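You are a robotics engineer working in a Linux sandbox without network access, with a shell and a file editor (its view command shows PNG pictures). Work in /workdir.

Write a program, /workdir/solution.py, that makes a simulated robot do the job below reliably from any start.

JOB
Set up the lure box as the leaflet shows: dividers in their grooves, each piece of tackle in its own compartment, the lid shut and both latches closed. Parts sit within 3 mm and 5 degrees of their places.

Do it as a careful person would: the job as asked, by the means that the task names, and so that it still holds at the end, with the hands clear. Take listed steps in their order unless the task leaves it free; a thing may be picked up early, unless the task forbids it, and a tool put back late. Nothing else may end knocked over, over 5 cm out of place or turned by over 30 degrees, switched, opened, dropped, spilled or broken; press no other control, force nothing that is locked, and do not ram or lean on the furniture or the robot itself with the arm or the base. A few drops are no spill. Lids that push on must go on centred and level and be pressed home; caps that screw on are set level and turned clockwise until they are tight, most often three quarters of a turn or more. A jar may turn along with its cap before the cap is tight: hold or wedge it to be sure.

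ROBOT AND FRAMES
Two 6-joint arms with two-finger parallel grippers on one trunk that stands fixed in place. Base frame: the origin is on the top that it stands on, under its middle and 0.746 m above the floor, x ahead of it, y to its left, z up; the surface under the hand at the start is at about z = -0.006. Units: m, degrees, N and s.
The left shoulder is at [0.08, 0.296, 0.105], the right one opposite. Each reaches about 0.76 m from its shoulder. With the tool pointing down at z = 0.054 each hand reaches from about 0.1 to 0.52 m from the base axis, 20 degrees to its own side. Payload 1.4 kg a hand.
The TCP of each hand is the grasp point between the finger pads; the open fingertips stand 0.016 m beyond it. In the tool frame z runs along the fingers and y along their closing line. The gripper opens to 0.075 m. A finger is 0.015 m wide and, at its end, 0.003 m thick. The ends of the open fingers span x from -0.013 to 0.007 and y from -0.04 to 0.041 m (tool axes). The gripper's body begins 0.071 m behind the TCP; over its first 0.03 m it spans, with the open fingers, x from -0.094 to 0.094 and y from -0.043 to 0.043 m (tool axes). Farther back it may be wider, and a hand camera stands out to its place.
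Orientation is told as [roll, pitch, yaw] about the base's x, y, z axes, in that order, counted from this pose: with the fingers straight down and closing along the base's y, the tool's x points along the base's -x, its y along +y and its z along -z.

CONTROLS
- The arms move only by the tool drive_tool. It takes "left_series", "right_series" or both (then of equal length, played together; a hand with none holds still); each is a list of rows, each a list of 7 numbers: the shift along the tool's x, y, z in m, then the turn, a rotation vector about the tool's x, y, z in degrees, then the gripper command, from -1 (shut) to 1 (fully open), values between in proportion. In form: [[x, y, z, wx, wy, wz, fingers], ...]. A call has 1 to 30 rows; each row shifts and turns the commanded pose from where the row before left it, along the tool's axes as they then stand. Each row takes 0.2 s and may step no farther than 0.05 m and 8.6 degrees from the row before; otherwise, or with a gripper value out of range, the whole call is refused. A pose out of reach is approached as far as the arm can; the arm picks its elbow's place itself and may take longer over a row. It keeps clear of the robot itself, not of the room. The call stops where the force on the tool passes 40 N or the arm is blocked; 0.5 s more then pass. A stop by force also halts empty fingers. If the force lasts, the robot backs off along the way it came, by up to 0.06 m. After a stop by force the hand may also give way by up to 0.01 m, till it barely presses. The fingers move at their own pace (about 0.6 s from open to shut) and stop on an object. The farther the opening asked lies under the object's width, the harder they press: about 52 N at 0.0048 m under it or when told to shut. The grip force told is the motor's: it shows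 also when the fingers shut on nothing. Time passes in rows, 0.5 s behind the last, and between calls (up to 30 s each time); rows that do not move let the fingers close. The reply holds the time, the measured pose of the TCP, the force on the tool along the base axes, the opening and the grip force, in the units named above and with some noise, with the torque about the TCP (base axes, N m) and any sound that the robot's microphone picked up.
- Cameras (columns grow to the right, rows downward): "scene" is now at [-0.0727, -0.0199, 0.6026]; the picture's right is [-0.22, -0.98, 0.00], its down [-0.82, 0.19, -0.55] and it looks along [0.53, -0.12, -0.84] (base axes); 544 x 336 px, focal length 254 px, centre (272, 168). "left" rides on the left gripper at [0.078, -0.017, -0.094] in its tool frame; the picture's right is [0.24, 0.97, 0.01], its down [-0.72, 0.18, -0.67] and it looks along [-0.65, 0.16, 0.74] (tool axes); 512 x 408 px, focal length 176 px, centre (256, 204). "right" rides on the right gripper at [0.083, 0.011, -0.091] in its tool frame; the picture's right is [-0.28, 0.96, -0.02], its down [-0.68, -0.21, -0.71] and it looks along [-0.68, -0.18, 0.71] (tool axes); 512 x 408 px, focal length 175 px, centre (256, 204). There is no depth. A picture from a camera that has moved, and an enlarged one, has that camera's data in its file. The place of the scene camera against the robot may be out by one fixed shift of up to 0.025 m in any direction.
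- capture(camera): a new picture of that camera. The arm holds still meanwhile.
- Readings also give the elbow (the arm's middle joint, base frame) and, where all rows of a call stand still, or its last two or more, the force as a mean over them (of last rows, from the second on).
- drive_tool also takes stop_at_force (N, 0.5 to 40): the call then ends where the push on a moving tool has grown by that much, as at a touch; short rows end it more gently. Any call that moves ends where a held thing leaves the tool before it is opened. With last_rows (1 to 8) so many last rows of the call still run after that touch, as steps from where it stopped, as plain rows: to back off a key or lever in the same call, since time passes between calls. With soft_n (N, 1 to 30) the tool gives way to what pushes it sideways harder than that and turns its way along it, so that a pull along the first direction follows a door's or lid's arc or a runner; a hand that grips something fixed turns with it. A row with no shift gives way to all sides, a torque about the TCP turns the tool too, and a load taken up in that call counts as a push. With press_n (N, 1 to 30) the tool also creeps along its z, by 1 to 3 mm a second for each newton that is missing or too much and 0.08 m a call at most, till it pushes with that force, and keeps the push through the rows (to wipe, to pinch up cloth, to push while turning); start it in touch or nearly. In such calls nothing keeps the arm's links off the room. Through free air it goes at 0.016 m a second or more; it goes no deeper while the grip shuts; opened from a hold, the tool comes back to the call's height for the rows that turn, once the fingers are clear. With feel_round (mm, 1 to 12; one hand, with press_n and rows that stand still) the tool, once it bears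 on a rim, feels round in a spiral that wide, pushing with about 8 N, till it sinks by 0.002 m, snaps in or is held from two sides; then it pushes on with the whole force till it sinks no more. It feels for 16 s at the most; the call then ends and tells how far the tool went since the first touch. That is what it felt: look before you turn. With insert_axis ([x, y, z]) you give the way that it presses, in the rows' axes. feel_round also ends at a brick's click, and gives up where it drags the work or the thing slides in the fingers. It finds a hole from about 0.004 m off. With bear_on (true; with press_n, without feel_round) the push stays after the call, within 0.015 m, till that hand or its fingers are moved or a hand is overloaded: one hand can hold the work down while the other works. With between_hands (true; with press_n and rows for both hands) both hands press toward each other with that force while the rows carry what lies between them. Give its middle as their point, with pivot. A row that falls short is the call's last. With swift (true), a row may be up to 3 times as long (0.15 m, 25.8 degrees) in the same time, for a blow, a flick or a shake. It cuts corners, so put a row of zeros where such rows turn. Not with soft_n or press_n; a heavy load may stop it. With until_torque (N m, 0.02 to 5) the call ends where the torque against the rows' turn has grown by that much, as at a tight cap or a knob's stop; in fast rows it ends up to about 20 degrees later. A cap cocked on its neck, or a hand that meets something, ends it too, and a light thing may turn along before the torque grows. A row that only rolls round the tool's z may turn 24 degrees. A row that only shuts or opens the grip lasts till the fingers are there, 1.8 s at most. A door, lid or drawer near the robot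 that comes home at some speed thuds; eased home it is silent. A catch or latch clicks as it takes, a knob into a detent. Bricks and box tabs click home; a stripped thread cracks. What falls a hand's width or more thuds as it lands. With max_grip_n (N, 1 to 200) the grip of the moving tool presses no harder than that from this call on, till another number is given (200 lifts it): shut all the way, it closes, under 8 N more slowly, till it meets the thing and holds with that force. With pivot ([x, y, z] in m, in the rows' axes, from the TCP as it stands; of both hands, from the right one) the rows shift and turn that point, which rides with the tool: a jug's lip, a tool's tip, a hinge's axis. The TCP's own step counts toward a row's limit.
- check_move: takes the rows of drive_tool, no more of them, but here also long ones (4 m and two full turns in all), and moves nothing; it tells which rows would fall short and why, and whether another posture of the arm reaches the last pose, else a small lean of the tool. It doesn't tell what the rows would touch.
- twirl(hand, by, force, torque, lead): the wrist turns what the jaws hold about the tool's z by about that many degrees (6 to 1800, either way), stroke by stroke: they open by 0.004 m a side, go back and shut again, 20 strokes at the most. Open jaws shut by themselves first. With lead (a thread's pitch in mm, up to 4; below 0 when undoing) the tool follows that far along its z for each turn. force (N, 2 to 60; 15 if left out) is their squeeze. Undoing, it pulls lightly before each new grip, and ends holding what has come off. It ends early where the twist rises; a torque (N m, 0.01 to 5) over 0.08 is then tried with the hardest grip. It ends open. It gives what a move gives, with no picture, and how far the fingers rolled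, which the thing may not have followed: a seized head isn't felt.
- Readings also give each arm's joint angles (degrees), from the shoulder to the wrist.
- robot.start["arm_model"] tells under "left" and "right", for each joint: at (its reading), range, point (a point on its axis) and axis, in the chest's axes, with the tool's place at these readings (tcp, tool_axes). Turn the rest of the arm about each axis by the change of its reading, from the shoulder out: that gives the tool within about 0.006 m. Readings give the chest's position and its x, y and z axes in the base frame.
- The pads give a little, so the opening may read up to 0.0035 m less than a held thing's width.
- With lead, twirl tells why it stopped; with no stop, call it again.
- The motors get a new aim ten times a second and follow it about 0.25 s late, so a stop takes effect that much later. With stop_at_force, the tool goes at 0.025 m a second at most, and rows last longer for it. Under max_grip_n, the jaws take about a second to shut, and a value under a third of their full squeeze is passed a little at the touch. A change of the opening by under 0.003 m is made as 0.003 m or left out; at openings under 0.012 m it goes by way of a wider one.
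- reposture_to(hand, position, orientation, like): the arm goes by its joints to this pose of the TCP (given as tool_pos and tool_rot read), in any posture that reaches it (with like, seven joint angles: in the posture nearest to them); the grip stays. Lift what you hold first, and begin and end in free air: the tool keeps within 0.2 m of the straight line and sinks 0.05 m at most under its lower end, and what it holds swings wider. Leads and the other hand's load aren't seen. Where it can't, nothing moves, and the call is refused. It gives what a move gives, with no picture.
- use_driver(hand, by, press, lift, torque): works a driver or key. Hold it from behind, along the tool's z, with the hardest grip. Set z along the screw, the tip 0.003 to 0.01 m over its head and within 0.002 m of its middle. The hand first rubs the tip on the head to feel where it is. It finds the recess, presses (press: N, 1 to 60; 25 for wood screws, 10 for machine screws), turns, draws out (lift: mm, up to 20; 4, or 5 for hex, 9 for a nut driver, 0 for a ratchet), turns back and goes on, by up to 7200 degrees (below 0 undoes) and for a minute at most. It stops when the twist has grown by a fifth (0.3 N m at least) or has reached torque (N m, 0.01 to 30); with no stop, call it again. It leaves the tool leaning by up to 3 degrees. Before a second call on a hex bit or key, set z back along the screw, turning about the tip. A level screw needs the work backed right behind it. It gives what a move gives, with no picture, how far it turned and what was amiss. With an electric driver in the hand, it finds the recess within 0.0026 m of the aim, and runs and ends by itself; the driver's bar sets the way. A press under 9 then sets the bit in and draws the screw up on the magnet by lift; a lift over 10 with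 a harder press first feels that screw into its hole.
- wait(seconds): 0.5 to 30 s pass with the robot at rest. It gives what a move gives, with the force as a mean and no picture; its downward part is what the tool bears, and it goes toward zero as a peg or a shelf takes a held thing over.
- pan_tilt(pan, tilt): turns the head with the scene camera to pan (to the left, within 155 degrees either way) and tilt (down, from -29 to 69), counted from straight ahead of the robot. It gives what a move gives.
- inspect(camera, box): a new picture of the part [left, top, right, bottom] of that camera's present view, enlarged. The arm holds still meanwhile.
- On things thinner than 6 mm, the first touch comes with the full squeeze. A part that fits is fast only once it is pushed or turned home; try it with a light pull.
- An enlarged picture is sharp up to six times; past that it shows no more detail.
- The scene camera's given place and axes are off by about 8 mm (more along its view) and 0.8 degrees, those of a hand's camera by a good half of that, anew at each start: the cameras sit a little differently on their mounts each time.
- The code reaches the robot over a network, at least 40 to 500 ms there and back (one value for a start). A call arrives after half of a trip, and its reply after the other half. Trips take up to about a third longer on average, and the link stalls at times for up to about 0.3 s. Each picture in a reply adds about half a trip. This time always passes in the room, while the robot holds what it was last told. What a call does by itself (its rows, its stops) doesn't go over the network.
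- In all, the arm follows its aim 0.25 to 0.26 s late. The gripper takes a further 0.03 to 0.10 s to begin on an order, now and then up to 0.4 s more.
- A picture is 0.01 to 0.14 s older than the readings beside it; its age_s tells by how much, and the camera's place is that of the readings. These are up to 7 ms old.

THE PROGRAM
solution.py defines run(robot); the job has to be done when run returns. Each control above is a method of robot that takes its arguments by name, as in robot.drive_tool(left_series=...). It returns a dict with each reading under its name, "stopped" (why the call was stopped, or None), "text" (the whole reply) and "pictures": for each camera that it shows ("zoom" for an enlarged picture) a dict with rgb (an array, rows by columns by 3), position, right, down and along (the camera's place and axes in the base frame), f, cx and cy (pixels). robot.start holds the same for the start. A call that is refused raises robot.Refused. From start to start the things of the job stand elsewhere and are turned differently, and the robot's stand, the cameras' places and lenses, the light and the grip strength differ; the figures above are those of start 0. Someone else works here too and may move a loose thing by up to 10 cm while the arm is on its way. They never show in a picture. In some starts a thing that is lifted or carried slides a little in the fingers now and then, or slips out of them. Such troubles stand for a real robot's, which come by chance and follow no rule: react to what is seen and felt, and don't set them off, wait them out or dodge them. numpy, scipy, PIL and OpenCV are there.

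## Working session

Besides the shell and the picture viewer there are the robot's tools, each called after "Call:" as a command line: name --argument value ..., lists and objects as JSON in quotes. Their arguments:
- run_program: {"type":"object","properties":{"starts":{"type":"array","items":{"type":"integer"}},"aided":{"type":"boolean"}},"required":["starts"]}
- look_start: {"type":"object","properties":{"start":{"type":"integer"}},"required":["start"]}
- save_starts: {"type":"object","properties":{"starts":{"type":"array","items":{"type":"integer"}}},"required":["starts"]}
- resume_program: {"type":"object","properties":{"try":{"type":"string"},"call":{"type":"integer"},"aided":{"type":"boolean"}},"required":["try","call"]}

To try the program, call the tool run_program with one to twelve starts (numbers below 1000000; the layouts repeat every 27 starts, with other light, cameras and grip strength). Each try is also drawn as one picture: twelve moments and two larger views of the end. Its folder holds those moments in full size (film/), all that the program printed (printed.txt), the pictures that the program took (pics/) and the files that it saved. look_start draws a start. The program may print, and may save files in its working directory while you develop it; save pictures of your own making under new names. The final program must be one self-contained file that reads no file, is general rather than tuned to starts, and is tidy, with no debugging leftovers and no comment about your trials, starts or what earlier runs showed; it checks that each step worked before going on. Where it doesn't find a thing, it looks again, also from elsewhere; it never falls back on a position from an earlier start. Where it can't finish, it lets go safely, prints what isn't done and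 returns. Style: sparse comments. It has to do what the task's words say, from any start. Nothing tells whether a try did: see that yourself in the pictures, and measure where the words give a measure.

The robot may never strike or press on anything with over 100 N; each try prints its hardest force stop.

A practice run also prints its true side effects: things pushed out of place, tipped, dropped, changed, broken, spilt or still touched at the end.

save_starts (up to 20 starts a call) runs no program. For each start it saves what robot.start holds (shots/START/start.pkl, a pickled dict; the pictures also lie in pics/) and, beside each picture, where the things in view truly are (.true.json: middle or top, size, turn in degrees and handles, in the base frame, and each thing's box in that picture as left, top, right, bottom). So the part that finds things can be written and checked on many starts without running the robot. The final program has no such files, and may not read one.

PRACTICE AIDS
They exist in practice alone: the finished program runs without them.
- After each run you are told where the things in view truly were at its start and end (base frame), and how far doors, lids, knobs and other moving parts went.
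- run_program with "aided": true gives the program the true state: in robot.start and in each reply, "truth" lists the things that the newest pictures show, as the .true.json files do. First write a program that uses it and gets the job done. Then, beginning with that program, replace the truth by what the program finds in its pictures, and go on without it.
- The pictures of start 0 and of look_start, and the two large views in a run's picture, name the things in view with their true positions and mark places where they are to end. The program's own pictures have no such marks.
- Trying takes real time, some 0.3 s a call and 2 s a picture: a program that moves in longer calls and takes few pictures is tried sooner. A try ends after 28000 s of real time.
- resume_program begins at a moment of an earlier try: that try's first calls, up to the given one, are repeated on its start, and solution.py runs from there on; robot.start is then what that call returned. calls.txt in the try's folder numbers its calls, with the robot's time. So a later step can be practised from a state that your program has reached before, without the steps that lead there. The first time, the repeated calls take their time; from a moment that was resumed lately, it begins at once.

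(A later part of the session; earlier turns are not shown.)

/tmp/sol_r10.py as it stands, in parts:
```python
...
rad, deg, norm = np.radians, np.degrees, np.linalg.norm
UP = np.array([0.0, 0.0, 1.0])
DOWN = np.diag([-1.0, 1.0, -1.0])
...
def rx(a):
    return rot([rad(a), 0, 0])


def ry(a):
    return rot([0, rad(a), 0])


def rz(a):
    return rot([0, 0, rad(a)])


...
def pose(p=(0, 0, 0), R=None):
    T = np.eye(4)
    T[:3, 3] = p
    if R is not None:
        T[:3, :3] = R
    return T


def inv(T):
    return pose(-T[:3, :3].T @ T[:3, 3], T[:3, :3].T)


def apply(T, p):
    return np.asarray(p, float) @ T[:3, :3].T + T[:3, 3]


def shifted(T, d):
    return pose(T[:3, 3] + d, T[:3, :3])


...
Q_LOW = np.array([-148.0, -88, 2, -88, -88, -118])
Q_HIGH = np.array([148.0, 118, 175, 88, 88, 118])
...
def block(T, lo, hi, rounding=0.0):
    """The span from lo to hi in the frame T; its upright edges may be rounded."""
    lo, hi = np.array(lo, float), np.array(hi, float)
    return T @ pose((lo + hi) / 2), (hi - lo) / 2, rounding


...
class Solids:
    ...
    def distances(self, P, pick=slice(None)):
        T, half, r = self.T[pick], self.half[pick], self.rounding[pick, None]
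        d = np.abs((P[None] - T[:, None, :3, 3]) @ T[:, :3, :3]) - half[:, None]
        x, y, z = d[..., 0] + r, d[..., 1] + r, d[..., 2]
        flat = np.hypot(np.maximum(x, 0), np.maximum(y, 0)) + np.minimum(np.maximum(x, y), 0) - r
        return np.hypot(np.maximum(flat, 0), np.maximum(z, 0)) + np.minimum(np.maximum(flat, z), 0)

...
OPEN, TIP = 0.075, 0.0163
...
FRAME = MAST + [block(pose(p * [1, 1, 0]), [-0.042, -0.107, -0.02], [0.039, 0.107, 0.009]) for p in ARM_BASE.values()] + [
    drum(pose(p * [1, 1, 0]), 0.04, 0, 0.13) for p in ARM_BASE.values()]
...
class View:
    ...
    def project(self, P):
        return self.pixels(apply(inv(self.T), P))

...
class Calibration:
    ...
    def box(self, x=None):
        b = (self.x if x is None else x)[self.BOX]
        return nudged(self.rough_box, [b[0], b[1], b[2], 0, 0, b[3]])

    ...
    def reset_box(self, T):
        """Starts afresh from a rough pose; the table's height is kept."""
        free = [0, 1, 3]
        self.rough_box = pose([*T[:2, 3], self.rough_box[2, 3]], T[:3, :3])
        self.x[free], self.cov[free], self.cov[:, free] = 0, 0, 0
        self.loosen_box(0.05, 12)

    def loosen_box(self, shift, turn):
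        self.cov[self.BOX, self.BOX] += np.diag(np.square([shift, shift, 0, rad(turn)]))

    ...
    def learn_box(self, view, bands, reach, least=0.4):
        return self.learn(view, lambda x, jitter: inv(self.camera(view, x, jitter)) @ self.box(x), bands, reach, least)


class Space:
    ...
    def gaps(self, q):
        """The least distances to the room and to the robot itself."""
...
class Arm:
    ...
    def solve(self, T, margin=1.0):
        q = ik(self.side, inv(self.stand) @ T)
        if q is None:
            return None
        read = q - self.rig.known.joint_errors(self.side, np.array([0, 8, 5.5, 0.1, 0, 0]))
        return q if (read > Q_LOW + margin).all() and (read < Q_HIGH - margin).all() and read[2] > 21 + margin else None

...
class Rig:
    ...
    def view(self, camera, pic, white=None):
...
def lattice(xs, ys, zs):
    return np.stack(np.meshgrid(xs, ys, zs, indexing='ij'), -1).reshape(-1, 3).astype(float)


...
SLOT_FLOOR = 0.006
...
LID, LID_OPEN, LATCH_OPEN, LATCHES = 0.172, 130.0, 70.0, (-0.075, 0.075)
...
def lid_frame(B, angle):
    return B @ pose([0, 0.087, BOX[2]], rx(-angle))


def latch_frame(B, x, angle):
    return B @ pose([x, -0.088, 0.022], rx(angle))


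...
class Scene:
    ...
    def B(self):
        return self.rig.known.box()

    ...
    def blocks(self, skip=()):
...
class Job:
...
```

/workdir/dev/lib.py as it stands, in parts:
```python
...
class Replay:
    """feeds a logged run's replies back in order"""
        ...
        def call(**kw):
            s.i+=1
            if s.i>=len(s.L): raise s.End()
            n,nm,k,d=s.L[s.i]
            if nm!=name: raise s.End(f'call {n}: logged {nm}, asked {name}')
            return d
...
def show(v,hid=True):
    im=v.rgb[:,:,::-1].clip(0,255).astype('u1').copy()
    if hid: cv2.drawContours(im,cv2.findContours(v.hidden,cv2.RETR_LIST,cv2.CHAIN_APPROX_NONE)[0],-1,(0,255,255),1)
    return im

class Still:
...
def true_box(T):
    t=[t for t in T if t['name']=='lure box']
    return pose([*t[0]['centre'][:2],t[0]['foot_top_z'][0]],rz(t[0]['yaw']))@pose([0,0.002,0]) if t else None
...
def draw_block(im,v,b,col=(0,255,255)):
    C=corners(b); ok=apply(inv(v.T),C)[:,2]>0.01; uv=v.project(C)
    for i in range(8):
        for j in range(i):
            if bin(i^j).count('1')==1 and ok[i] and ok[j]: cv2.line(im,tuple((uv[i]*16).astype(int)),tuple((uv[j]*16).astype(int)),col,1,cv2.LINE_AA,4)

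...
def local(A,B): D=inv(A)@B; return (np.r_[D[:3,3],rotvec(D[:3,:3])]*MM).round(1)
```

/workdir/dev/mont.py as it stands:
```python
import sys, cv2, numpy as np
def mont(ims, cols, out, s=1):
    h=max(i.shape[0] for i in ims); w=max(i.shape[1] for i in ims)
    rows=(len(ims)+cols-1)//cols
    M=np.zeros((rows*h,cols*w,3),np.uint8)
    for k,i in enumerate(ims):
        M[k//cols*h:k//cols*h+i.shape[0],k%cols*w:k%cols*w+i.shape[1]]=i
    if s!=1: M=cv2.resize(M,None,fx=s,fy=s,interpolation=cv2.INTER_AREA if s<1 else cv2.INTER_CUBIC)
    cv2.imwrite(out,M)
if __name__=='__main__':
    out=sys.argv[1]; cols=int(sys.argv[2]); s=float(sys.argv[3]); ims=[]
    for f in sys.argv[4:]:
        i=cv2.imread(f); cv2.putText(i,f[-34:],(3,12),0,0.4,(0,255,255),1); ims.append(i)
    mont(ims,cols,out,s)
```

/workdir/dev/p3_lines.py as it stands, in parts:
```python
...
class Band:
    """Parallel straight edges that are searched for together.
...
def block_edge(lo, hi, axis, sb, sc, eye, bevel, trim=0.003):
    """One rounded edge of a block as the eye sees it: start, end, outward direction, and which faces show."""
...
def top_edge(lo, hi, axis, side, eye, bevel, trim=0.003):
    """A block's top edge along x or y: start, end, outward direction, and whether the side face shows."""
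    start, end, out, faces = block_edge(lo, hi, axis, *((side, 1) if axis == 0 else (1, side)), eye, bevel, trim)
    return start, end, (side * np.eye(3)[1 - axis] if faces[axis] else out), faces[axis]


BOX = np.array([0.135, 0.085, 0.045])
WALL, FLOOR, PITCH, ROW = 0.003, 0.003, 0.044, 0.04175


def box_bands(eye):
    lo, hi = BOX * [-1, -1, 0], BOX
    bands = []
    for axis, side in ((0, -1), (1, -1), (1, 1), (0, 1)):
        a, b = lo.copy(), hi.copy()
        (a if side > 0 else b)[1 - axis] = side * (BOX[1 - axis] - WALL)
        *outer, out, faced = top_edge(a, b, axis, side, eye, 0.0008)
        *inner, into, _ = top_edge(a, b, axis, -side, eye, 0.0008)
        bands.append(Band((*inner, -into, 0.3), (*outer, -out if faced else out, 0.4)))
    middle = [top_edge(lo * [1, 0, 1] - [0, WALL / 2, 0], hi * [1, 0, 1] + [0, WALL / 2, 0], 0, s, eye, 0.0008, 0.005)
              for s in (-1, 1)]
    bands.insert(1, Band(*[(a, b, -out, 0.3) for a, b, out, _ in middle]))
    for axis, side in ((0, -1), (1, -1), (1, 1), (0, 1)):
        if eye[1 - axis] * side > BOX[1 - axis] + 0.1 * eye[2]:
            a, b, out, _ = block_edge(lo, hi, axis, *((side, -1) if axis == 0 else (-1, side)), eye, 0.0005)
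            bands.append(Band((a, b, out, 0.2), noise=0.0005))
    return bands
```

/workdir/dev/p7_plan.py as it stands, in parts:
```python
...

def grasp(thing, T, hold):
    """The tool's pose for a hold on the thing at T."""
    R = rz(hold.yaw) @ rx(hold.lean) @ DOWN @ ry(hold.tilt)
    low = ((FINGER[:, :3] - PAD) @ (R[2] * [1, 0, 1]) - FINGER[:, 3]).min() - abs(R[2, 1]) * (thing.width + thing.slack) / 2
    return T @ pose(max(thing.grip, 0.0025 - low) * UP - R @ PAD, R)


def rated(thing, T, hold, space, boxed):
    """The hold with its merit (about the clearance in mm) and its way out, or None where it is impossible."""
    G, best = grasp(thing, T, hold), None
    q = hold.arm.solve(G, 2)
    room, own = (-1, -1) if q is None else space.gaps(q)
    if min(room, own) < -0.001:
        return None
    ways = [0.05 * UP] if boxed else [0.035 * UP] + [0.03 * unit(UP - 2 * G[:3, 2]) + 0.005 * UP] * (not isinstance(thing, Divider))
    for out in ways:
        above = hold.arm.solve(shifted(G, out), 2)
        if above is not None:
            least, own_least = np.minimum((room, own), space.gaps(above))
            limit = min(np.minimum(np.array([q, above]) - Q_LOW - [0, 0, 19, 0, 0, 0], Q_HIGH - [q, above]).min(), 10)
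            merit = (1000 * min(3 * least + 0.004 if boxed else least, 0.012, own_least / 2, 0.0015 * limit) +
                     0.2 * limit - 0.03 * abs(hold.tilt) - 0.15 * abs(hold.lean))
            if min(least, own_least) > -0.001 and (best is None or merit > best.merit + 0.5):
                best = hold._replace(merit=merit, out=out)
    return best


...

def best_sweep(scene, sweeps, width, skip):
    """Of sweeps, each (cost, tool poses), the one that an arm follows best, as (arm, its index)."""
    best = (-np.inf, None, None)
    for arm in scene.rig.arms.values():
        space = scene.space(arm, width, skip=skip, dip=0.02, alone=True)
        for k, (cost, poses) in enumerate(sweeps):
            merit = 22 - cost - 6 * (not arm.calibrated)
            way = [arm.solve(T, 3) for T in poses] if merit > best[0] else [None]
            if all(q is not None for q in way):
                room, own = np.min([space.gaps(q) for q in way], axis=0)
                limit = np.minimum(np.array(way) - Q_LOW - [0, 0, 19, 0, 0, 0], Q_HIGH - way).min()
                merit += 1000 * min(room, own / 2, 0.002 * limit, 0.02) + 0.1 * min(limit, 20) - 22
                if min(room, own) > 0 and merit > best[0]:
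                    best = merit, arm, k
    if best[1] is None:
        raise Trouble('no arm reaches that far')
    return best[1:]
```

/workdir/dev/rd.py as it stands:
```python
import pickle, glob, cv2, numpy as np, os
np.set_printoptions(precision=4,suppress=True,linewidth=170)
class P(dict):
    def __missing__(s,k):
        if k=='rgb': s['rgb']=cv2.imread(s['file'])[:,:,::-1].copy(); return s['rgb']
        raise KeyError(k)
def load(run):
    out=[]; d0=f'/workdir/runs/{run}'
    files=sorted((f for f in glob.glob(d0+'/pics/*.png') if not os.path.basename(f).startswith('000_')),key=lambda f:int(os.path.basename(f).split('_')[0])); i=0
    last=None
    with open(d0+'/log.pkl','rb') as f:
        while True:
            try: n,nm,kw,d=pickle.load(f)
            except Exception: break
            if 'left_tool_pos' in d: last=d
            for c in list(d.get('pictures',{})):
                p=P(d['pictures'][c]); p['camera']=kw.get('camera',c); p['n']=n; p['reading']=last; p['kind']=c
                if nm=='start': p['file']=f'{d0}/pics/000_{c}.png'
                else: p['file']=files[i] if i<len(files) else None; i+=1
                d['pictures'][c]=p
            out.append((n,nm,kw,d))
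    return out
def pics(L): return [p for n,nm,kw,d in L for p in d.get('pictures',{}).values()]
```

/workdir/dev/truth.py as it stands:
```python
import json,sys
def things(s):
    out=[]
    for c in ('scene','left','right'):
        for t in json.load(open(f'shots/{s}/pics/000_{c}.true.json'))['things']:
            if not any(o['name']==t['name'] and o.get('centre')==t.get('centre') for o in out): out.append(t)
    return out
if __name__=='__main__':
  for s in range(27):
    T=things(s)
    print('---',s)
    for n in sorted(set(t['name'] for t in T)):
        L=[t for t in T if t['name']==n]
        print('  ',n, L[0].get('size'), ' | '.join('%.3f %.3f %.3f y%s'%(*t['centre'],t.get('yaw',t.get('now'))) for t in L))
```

View /tmp/a.png

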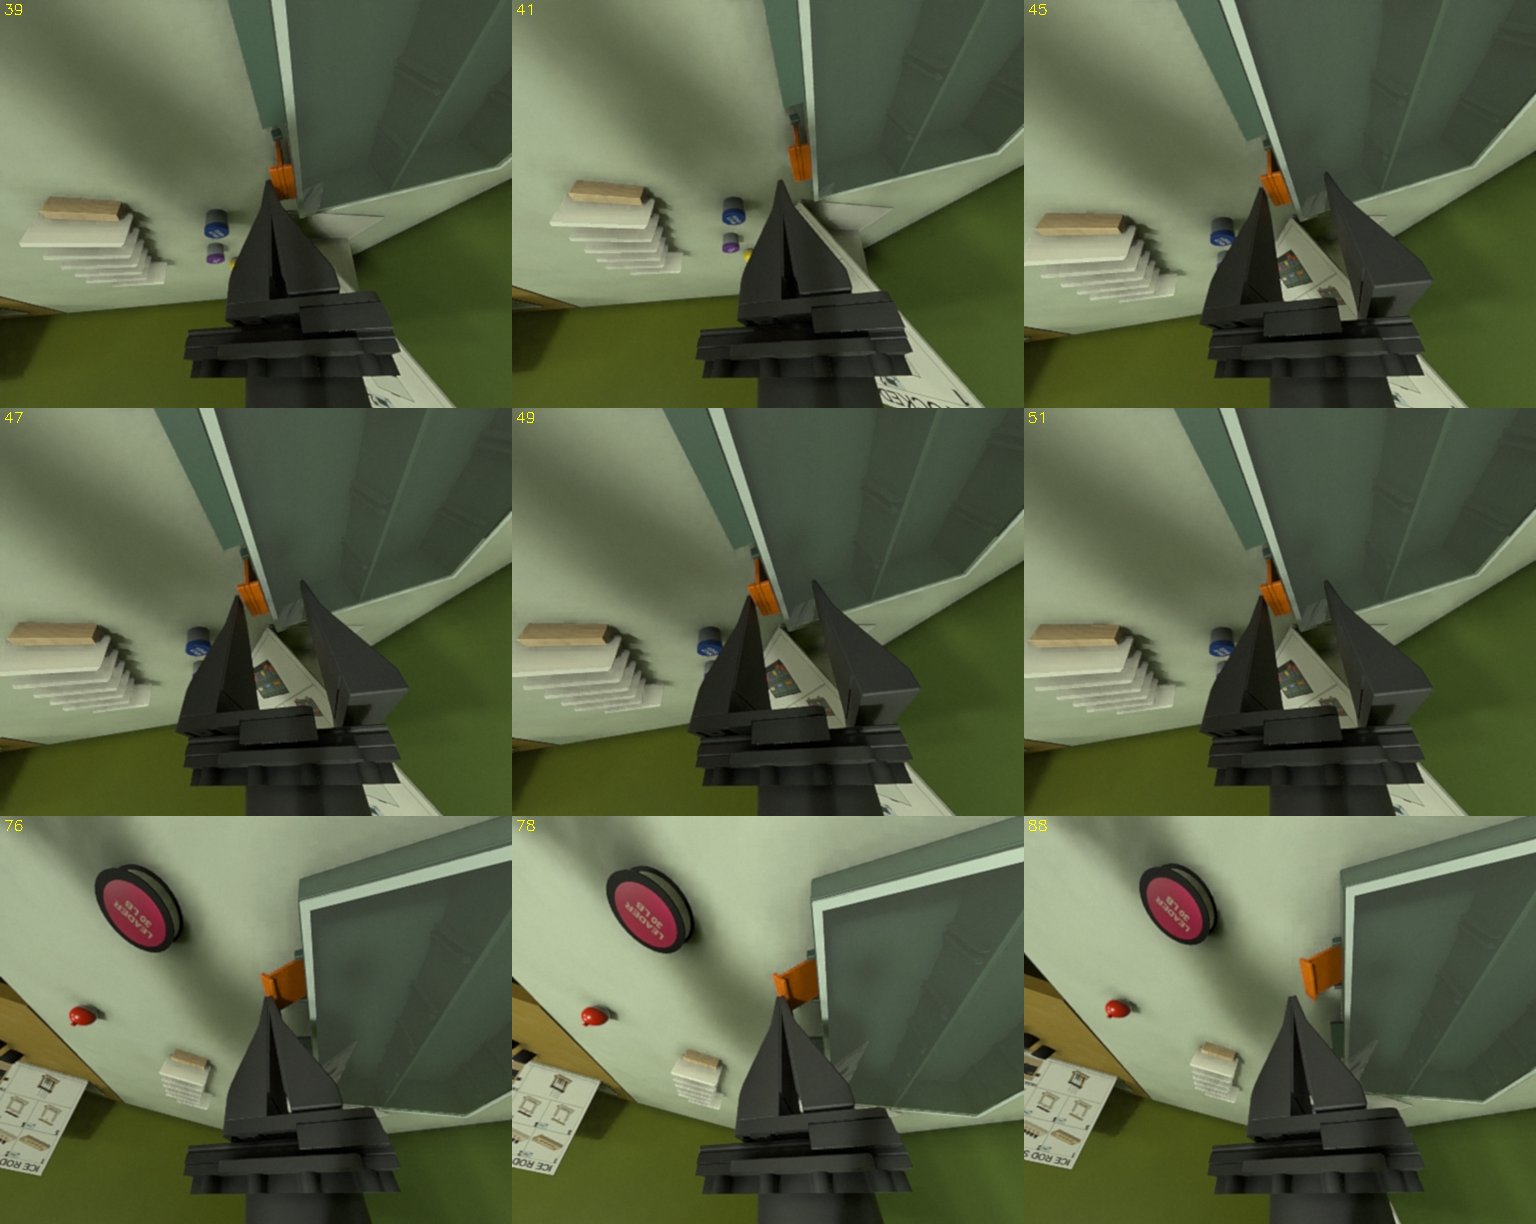

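View /tmp/b.png

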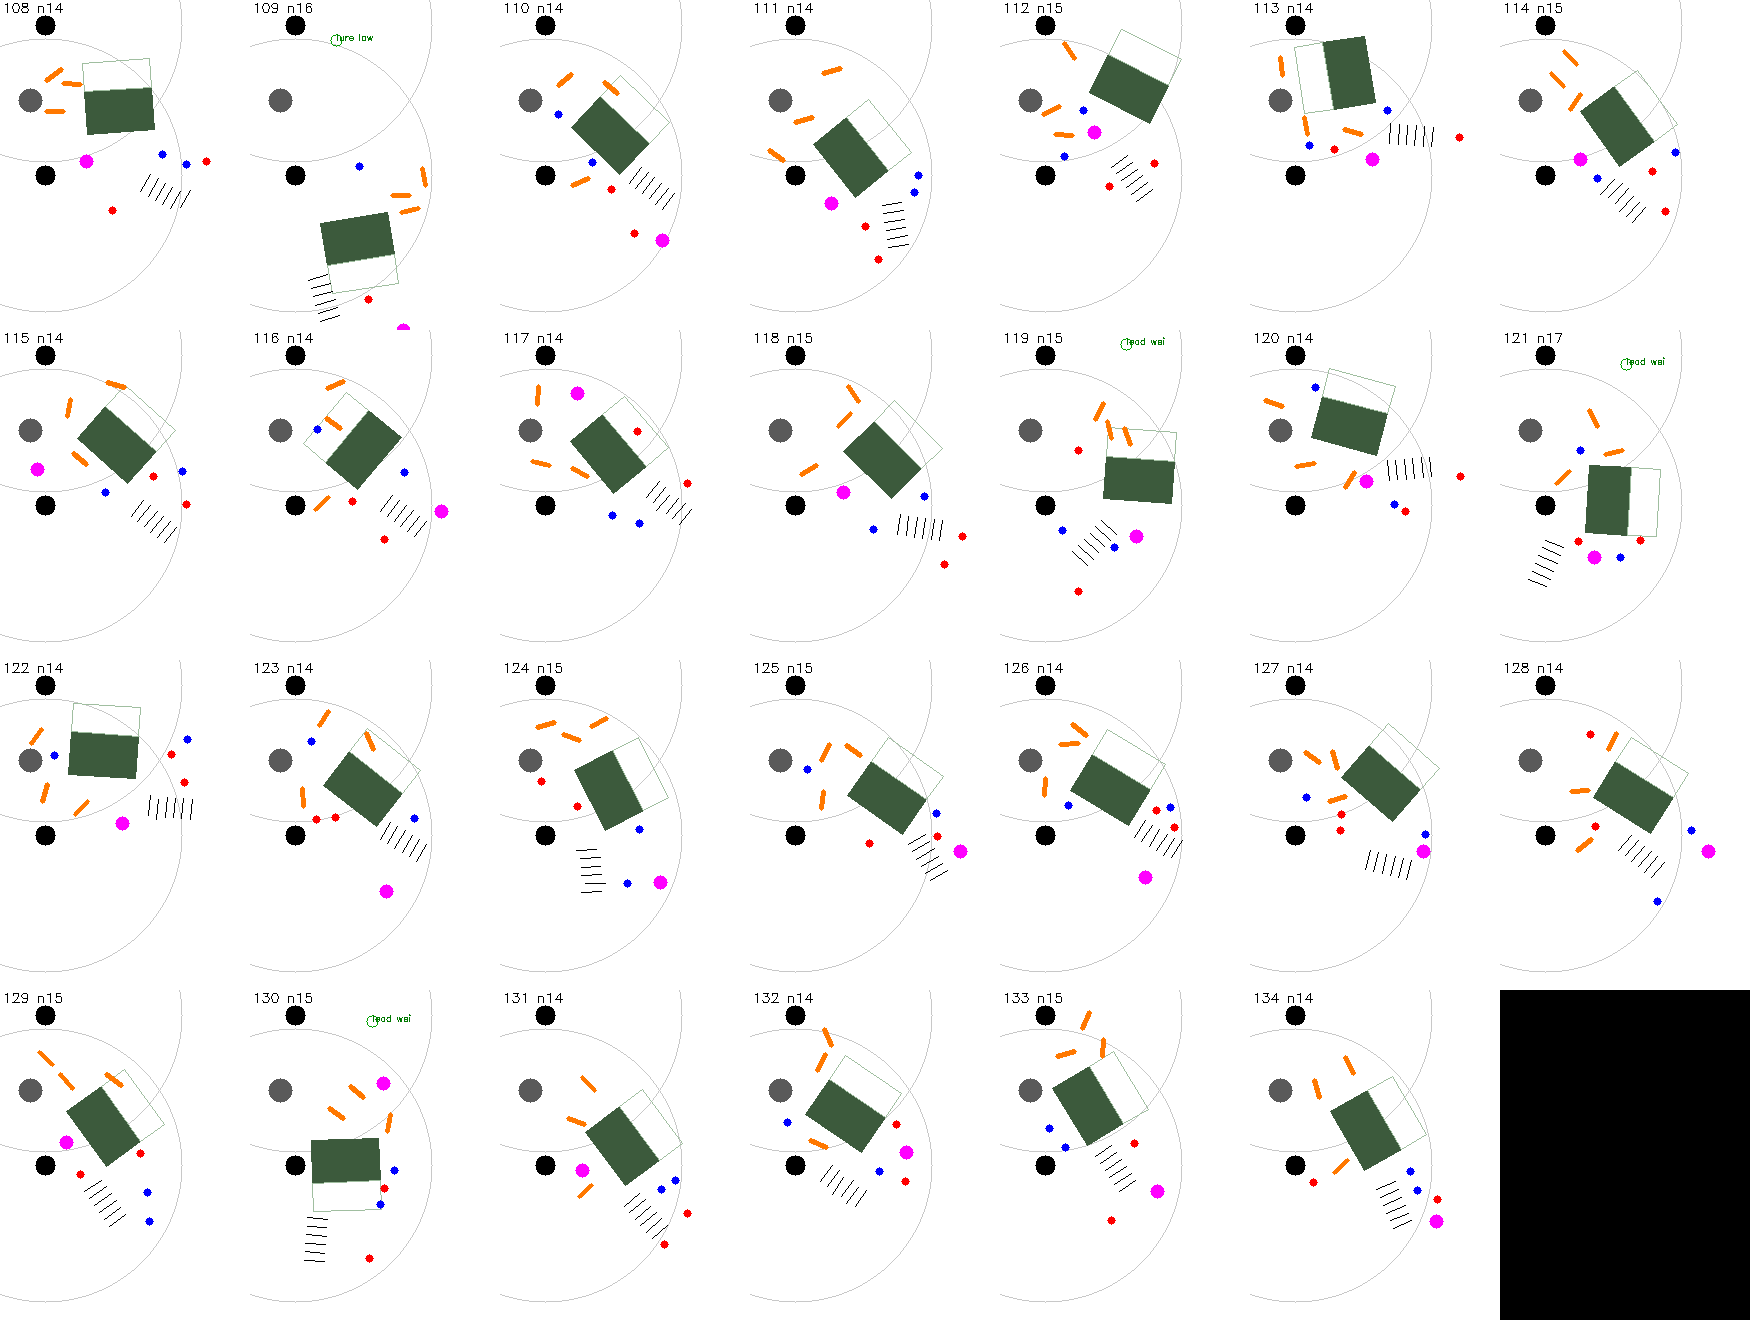

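```bash
cd /workdir && cat >> dev/p3_lines.py <<'E'


LID_TOP, LID_STRIP = 0.0485, 0.004


def shut_box_bands(eye):
    """The pale strip round the shut lid, and the box's foot."""
    lo, hi = BOX * [-1, -1, 1], np.array([*BOX[:2], LID_TOP])
    bands = []
    for axis, side in SIDES:
        a, b = lo.copy(), hi.copy()
        (a if side > 0 else b)[1 - axis] = side * (BOX[1 - axis] - LID_STRIP)
        *outer, out, faced = top_edge(a, b, axis, side, eye, 0.0003)
        *inner, into, _ = top_edge(a, b, axis, -side, eye, 0.0003)
        bands.append(Band((*inner, -into, 0.1), (*outer, -out, 0.5), noise=0.0004))
    return bands + foot_bands(eye)
E
python3 - <<'E'
p='/workdir/dev/p3_lines.py'; s=open(p).read()
s=s.replace('''    for axis, side in ((0, -1), (1, -1), (1, 1), (0, 1)):
        if eye[1 - axis] * side > BOX[1 - axis] + 0.1 * eye[2]:
            a, b, out, _ = block_edge(lo, hi, axis, *((side, -1) if axis == 0 else (-1, side)), eye, 0.0005)
            bands.append(Band((a, b, out, 0.2), noise=0.0005))
    return bands
''','''    return bands + foot_bands(eye)


def foot_bands(eye):
    edges = [block_edge(BOX * [-1, -1, 0], BOX, axis, *((side, -1) if axis == 0 else (-1, side)), eye, 0.0005)
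             for axis, side in SIDES if eye[1 - axis] * side > BOX[1 - axis] + 0.1 * eye[2]]
    return [Band((a, b, out, 0.2), noise=0.0005) for a, b, out, _ in edges]
''').replace("for axis, side in ((0, -1), (1, -1), (1, 1), (0, 1)):","for axis, side in SIDES:").replace("0.003, 0.003, 0.044, 0.04175\n","0.003, 0.003, 0.044, 0.04175\nSIDES = ((0, -1), (1, -1), (1, 1), (0, 1))\n")
open(p,'w').write(s)
E
cat > dev/h2.py <<'E'
import sys; sys.path.insert(0,'/workdir/dev')
from lib import *
R=Replay('020_start0'); rig=Rig(R); K=rig.known
K.reset_box(true_box(R.start['truth'])); K.cov[:2,:2]=np.eye(2)*.003**2
ims=[]; k=0; V=[]
for i,(n,nm,kw,d) in enumerate(R.L[1:],1):
    rig.call(nm,**kw)
    for c,p in d.get('pictures',{}).items():
        v=rig.view(p['camera'],p); v.n=n
        if n<24:
            if R.L[i+1][1]!='inspect' or nm=='inspect': print(n,nm,K.learn_box(v,box_bands,(0.025,0.015,0.012,0.008)[min(k,3)]).round(2)); k+=1
        elif n>=29:
            b=K.box(); K.loosen_box(0.003,1); q=K.learn_box(v,shut_box_bands,0.008,0.2); print(n,round(q,2),local(b,K.box())); v.B=K.box(); V.append(v)
pickle.dump([(v.n,v.rgb,v.f,v.c,v.T,v.B,v.hidden,v.white) for v in V],open('/tmp/v20.pkl','wb'))
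for v in V:
    if v.n in (32,41,70,88):
        x=0.075 if v.n in (41,70) else -0.075; a={32:70,41:7.8,70:0,88:52.5}[v.n]
        im=cv2.resize(show(v,False),None,fx=6,fy=6,interpolation=cv2.INTER_CUBIC); w=copy.copy(v); w.f=v.f*6; w.c=(v.c+.5)*6-.5
        draw_block(im,w,block(v.B,BOX*[-1,-1,1],[.135,.085,LID_TOP]),(0,0,255)); draw_block(im,w,block(latch_frame(v.B,x,a),[-0.018,-0.008,-0.003],[0.018,0.007,0.031]),(255,255,0))
        c=w.project(apply(latch_frame(v.B,x,a),[0,0,.02])).astype(int); c=np.clip(c,330,9999); ims.append(im[c[1]-330:c[1]+330,c[0]-330:c[0]+330])
mont(ims,2,'/tmp/a.png')
E
python3 dev/h2.py
```

```text
4 capture 0.51
6 capture 0.54
9 capture 0.6
11 inspect 0.52
13 inspect 0.61
15 inspect 0.58
16 inspect 0.62
19 inspect 0.48
21 inspect 0.56
22 inspect 0.54
29 0.51 [ 2.1  1.9 -0.1  0.   0.  -0.7]
32 0.49 [ 0.3  0.4 -0.1  0.   0.  -0.1]
39 0.35 [-3.4  1.1 -0.   0.   0.  -0.2]
41 0.42 [ 1.8 -0.8  0.   0.   0.   0.1]
45 0.52 [-2.7 -0.7  0.   0.   0.   0.2]
47 0.52 [-0.3  0.2  0.   0.   0.   0. ]
49 0.51 [-0.4  0.   0.   0.   0.  -0. ]
51 0.52 [-0.   0.   0.   0.   0.   0.2]
53 0.52 [ 0.9 -0.2 -0.   0.   0.  -0. ]
55 0.52 [-0.5  0.2  0.   0.   0.  -0.1]
58 0.5 [ 0.3 -0.8  0.   0.   0.   0.2]
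61 0.51 [ 0.1  0.9 -0.   0.   0.   0.1]
64 0.47 [ 0.1  0.9 -0.   0.   0.   0.2]
67 0.49 [-0.8  1.3  0.   0.   0.   0.3]
70 0.52 [ 3.1  3.7 -0.   0.   0.   0.8]
74 0.5 [ 0.6  1.6 -0.1  0.   0.  -1. ]
76 0.5 [ 0.7  1.5  0.   0.   0.  -0.3]
78 0.5 [-0.1  0.5 -0.   0.   0.  -0.3]
80 0.5 [ 0.5  0.8  0.   0.   0.  -0.2]
82 0.49 [ 0.4  1.5 -0.   0.   0.  -0.3]
84 0.49 [ 0.6  1.7  0.   0.   0.  -0.5]
86 0.49 [ 0.6  1.9  0.   0.   0.  -0.3]
88 0.53 [-0.9 -0.8 -0.   0.   0.   0.4]
```

View /tmp/a.png

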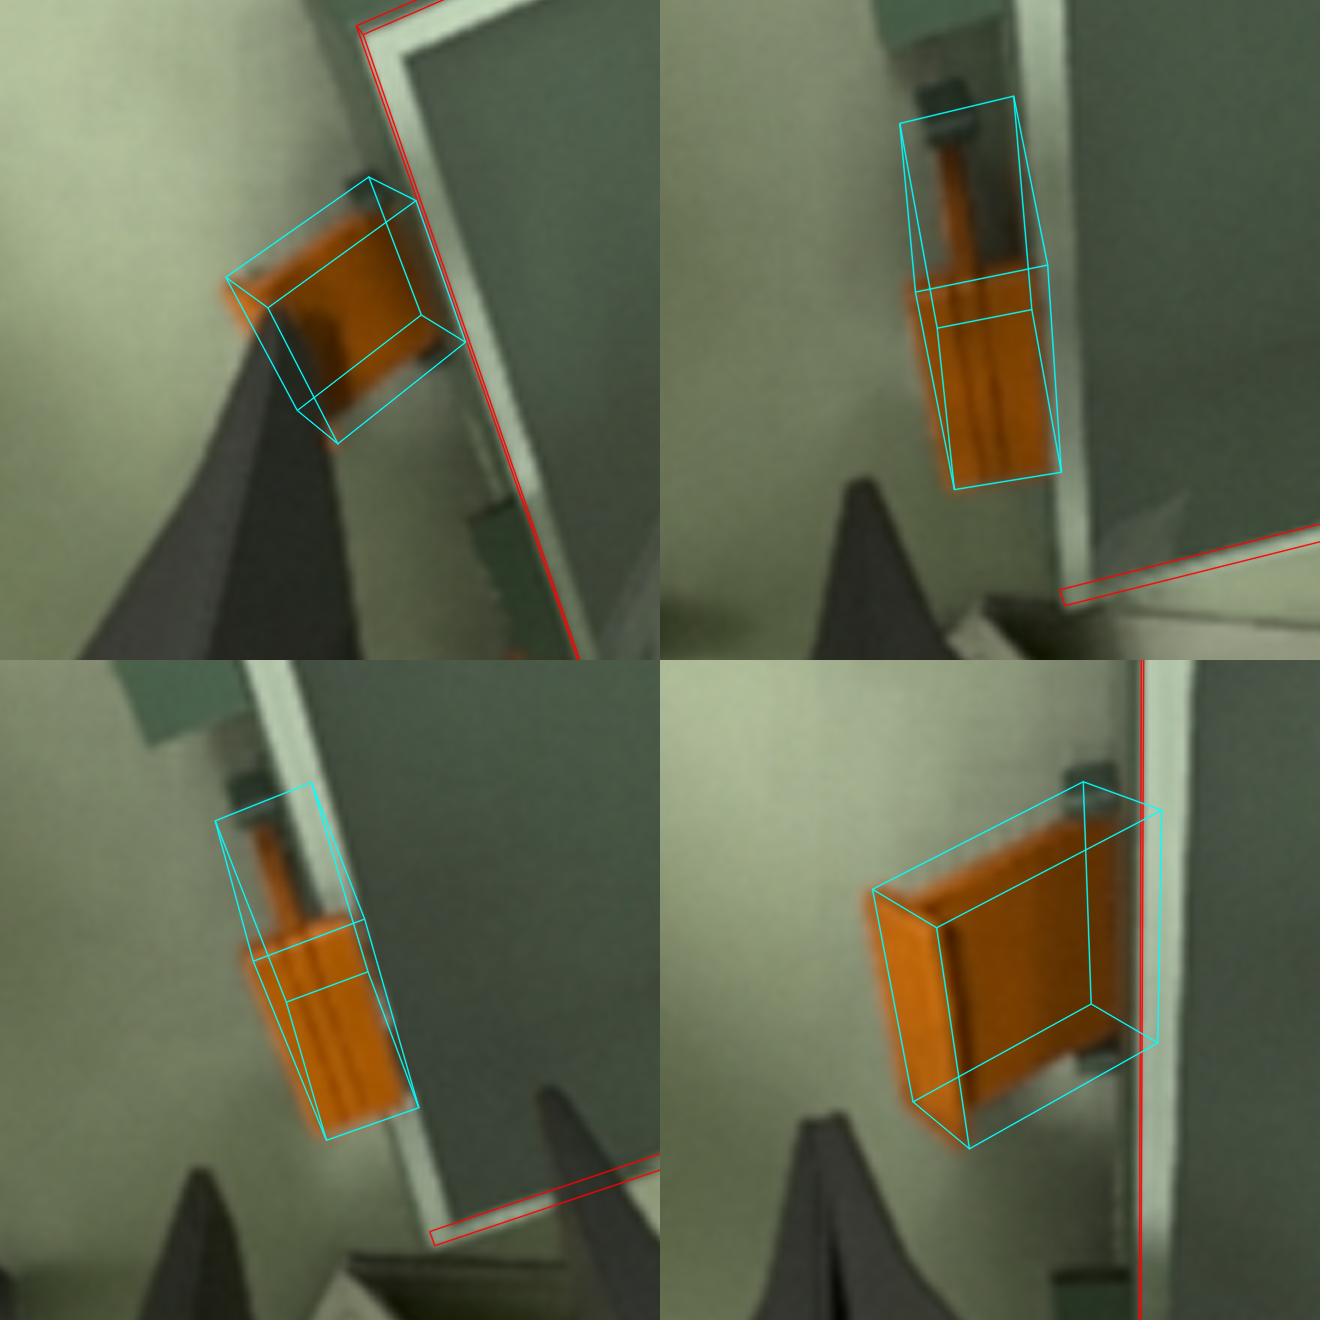

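```bash
cd /workdir && python3 - <<'E'
p='/workdir/dev/p7_plan.py'; s=open(p).read()
i=s.index('def best_sweep')
s=s[:i]+'''# ---------------------------------------------------------------- strokes for the lid and the latches

CAGE, PINCH = 0.06, 0.045
Stroke = namedtuple('Stroke', 'merit arm style')


def fingertips(B, point, lean, yaw, tilt):
    """The tool's pose with the fingertips' middle at a point of the box, closing across the box."""
    R = rx(lean) @ rz(yaw) @ DOWN @ ry(tilt)
    return B @ pose(point - TIP * R[:, 2], R)


def lid_stroke(B, x, first_lean, last_lean, yaw, tilt, end=0):
    """Comes down over the lid's edge with open fingers, and takes it along to the angle end."""
    poses = []
    for angle in np.arange(LID_OPEN, max(end, 5) - 1, -5):
        lean = np.interp(angle, [20, LID_OPEN], [last_lean, first_lean])
        aside = (CAGE / 2 - 0.006) * np.clip((90 - angle) / 20, -1, 1)
        tips = apply(lid_frame(pose(), angle), [x, -LID, 0.002]) + rx(lean) @ [0, aside, -0.02]
        poses.append(fingertips(B, tips + max(0, BOX[2] + 0.004 + np.sin(rad(lean)) * CAGE / 2 - tips[2]) * UP, lean, yaw, tilt))
    away = [shifted(poses[-1], B[:3, :3] @ d) for d in ([0, -0.022, 0.002], [0, -0.025, 0.025])]
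    return [shifted(poses[0], 0.04 * B[:3, :3] @ rx(first_lean) @ UP)] + poses + away * (end == 0)


def lid_styles():
    for x, first, last, yaw, tilt in itertools.product((-0.112, 0.112, -0.044, 0.044), (0, -20, 20, 40), (35, 20, 5, -10), (0, 180),
                                                      (0, -15, 15, -30, 30, -45, 45, -60)):
        yield 0.08 * abs(tilt) + 0.05 * abs(first) + 0.25 * (35 - last), (x, first, last, yaw, tilt)


def latch_stroke(B, x, lean, yaw, tilt):
    """Swings a latch up against the lid with the back of the shut fingers."""
    poses = []
    for angle in np.linspace(LATCH_OPEN, 7, 10):
        lip = apply(latch_frame(pose(), x, angle), [0, -0.009, 0.0295])
        poses.append(fingertips(B, lip - rx(lean) @ [0, 0.002, np.interp(angle, [7, 50], [0.01, 0.015])], lean, yaw, tilt))
    out = -B[:3, 1]
    return ([shifted(poses[0], 0.014 * out + 0.04 * B[:3, :3] @ rx(lean) @ UP), shifted(poses[0], 0.011 * out)] + poses +
            [shifted(poses[-1], 0.008 * out), shifted(poses[-1], 0.01 * out + 0.035 * UP)])


def pinch_stroke(B, x, lean, yaw, tilt):
    """Sets one finger on the lid and the other before the latch."""
    T = fingertips(B, np.array([x, -0.06, LID_TOP]) - rx(lean) @ [0, PINCH / 2, 0], lean, yaw, tilt)
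    return [shifted(T, 0.035 * UP), T]


def latch_styles(x, best_lean, leans):
    for lean, yaw, tilt in itertools.product(leans, (0, 180), (0, -10, 10, -20, 20, -30, 30, -40)):
        yield 0.15 * abs(tilt) + 0.4 * abs(lean - best_lean), (x, lean, yaw, tilt)


def strokes(scene, stroke, styles, width, skip, arms=None):
    """The ways to make a stroke, best first. A style is (cost, the stroke's arguments)."""
    found, styles = [], sorted(styles)
    for arm in arms or scene.rig.arms.values():
        space = scene.space(arm, width, skip=skip, dip=0.02, alone=True)
        for cost, style in styles:
            merit = 22 - cost - 6 * (not arm.calibrated)
            if len(found) > 5 and merit < found[5].merit:
                break
            poses = stroke(scene.B, *style)
            poses = poses[:-1:1 + len(poses) // 10] + poses[-1:]
            way = list(itertools.takewhile(lambda q: q is not None, (arm.solve(T, 3) for T in poses)))
            if len(way) == len(poses):
                room, own = np.min([space.gaps(q) for q in way], axis=0)
                if min(room, own) > 0:
                    merit += 1000 * min(room, own / 2, 0.002 * leeway(way), 0.02) + 0.1 * min(leeway(way), 20) - 22
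                    found = sorted(found + [Stroke(merit, arm, style)], key=lambda s: -s.merit)
    return found
'''
s=s.replace('''            limit = min(np.minimum(np.array([q, above]) - Q_LOW - [0, 0, 19, 0, 0, 0], Q_HIGH - [q, above]).min(), 10)
''','''            limit = min(leeway([q, above]), 10)
''').replace('''def grasp(thing''','''def leeway(way):
    """The degrees by which these joint settings stay off the joints' limits and off the stretched elbow."""
    return np.minimum(np.array(way) - Q_LOW - [0, 0, 19, 0, 0, 0], Q_HIGH - way).min()


def grasp(thing''')
open(p,'w').write(s)
E
cat >> dev/lib.py <<'E'

LAYOUTS=pickle.load(open('/workdir/dev/layouts.pkl','rb'))
def fake_job(n):
    """a Job whose scene holds the true layout"""
    job=Job(Still(n)); o=LAYOUTS[n]; sc=job.scene; job.known.rough_box=o['B']; z=o['B'][2,3]
    job.arms['right'].calibrated=True
    for a in job.arms.values(): a.links=a.read=job.parked[a.side].copy()
    flat=lambda P:pose([*P[:2,3],z],P[:3,:3]); it=list(o['items'])
    for t in sc.tackle:
        k=[i for i,(nm,P) in enumerate(it) if nm==t.name or (nm.split()[-1]==t.name.split()[-1]!='tub')]
        if k: t.T=flat(it.pop(k[0])[1])
    D=[flat(P) for nm,P in it if nm=='divider']; ax=D[0][:3,0]; D.sort(key=lambda P:P[:3,3]@ax)
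    sc.rack=pose(np.mean([P[:3,3] for P in D],0),D[0][:3,:3]); sc.dividers=sc.dividers[:len(D)]
    for d,P in zip(sc.dividers,D): d.T=pose(P[:3,3]+SLOT_FLOOR*UP,sc.rack[:3,:3]); d.slot=inv(sc.rack)@d.T
    def free_spots(view):
        P = lattice(np.arange(0.1, 0.6, 0.02), np.arange(-0.6, 0.4, 0.02), [z]); Lc=apply(inv(sc.B),P); P=P[(abs(Lc[:,0])<.45)&(Lc[:,1]<.3)&(Lc[:,1]>-.3)]
        room = Solids(sc.blocks() + FRAME + [block(sc.B, BOX * [-1, -1, 0], BOX + [0, 0.11, 0])]).distances(P).min(0)
        return P[room>.055],room[room>.055]
    sc.free_spots=free_spots
    return job
E
cat > dev/h3.py <<'E'
import sys,time; sys.path.insert(0,'/workdir/dev')
from lib import *
f=lambda S:('%4.1f %s %s'%(S[0].merit,S[0].arm.side[0],','.join(map(str,S[0].style[-4 if len(S[0].style)>4 else 1:]))) if S else 'NONE').ljust(22)
for n in list(range(108,135))+[1,5,8,22]:
    job=fake_job(n); sc=job.scene; t0=time.time()
    for t in sc.tackle+sc.dividers: t.T=None
    o=[f(strokes(sc,lid_stroke,lid_styles(),CAGE,['lid',*LATCHES]))]; t1=time.time(); sc.lid=0
    for x in LATCHES:
        o+=[f(strokes(sc,latch_stroke,latch_styles(x,25,(25,15,5,-5)),0,['lid',x])),f(strokes(sc,pinch_stroke,latch_styles(x,12,(12,7,2)),PINCH,['lid',x]))]
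    print(n,*o,round(t1-t0,1),round(time.time()-t1,1),flush=True)
E
python3 dev/h3.py
```

```text
108 16.3 r 40,35,0,0       16.3 r 25,0,0          21.3 r 12,0,0          15.9 r 25,0,0          20.3 r 12,0,0          0.7 0.2
109 16.3 r 40,35,180,0     16.3 r 25,180,0        21.3 r 12,180,0        13.9 r 15,180,0        21.3 r 12,180,0        0.7 0.3
110 16.5 r 20,35,0,0       12.4 r 15,0,0          21.3 r 12,180,0        16.3 r 25,0,0          21.3 r 12,0,0          0.8 0.3
111 16.6 r 20,20,0,0       -7.7 r -5,0,20         13.9 r 7,0,30          11.4 r 5,0,0           21.3 r 12,0,0          1.0 0.5
112  9.7 l 0,20,0,-30      16.3 r 25,0,0          21.3 r 12,0,0          16.3 r 25,0,0          21.3 r 12,0,0          2.3 0.3
113 13.9 r 0,20,0,-45       6.1 r 5,0,-30         15.5 r 12,0,-30         5.1 l 15,0,10         13.9 l 12,0,0          1.3 0.3
114 16.3 r 40,35,180,0     16.3 r 25,180,0        21.3 r 12,180,0        16.3 r 25,0,0          21.3 r 12,0,0          0.7 0.3
115 16.3 r 40,35,0,0       16.3 r 25,180,0        21.3 r 12,0,0          16.3 r 25,0,0          21.3 r 12,0,0          0.6 0.3
116 15.7 r 0,20,0,-30      13.2 r 25,0,-10        20.3 r 12,0,0          10.6 r 25,0,-20        17.9 r 12,0,-20        1.0 0.2
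117 16.3 r 40,35,0,0       16.3 r 25,180,0        21.3 r 12,180,0        16.3 r 25,0,0          21.3 r 12,0,0          0.9 0.3
118 16.3 r 40,35,180,0     16.3 r 25,180,0        21.3 r 12,0,0          16.3 r 25,0,0          21.3 r 12,0,0          0.7 0.3
119 15.9 r 20,20,0,-15     16.0 r 25,0,0          21.2 r 12,0,0          14.0 r 25,0,-10        19.2 r 12,0,-10        0.9 0.2
120 16.3 r 40,35,180,0     16.3 r 25,0,0          21.3 r 12,180,0        16.3 r 25,0,0          21.3 r 12,0,0          0.7 0.3
121 16.7 r 20,20,180,0      7.2 r -5,180,0        21.3 r 12,180,0         9.2 r 5,0,10          21.3 r 12,180,0        0.8 0.6
122 16.3 r 40,35,0,0       16.3 r 25,0,0          21.3 r 12,0,0          16.3 r 25,0,0          21.3 r 12,0,0          0.8 0.2
123 16.3 r 40,35,0,0       16.0 r 25,0,0          21.3 r 12,0,0          16.3 r 25,0,0          21.3 r 12,0,0          0.8 0.3
124 16.4 r 20,35,180,0     16.3 r 25,180,0        21.3 r 12,180,0        15.1 r 25,0,0          21.3 r 12,180,0        0.8 0.4
125 16.3 r 40,35,0,0       16.3 r 25,0,0          21.3 r 12,0,0          16.3 r 25,0,0          21.3 r 12,0,0          0.8 0.2
126 16.8 r 20,35,180,0     14.4 r 25,0,10         21.3 r 12,0,0          16.3 r 25,0,0          21.3 r 12,0,0          0.7 0.3
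127 16.3 r 40,35,180,0     16.3 r 25,180,0        21.3 r 12,0,0          16.3 r 25,0,0          21.3 r 12,0,0          0.6 0.3
128 16.3 r 40,35,0,0       16.3 r 25,0,0          21.3 r 12,0,0          16.0 r 25,0,0          21.3 r 12,0,0          0.8 0.2
129 16.7 r 20,35,180,0     13.9 r 15,180,0        21.3 r 12,180,0        16.3 r 25,0,0          21.3 r 12,0,0          0.8 0.4
130 15.7 r 0,20,180,-30    14.0 r 25,180,-10      20.7 r 12,180,0        15.1 r 25,180,0        20.7 r 12,180,0        0.9 0.3
131 16.6 r 20,35,180,0     14.4 r 25,0,10         21.3 r 12,0,0          16.3 r 25,0,0          21.3 r 12,0,0          0.7 0.3
132 16.9 r 20,35,0,0       10.8 r 5,180,0         21.3 r 12,180,0        16.3 r 25,0,0          21.3 r 12,0,0          0.8 0.4
133 16.8 r 20,35,0,0        5.0 r 25,180,-30      16.2 r 12,180,-30      11.3 r 5,180,0         21.3 r 12,180,0        0.7 0.6
134 16.3 r 40,35,0,0       16.3 r 25,180,0        21.3 r 12,0,0          16.3 r 25,0,0          21.3 r 12,0,0          0.9 0.3
1 15.5 r 20,20,180,-15   15.2 r 25,180,0        20.7 r 12,180,0        13.9 r 25,180,0        14.4 r 12,180,10       1.0 0.4
5 13.9 r 0,20,0,-45       6.0 r 5,0,-30         15.3 r 12,0,-30         5.0 l 15,0,10         12.9 l 7,180,0         1.4 0.3
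8 15.7 r 0,20,0,-30      13.3 r 25,0,-10        20.4 r 12,0,0          11.3 r 25,0,-20        17.9 r 12,0,-20        1.1 0.2
22 15.7 r 0,20,180,-30    13.9 r 25,180,-10      20.7 r 12,180,0        14.8 r 25,180,0        20.6 r 12,180,0        1.0 0.3
```

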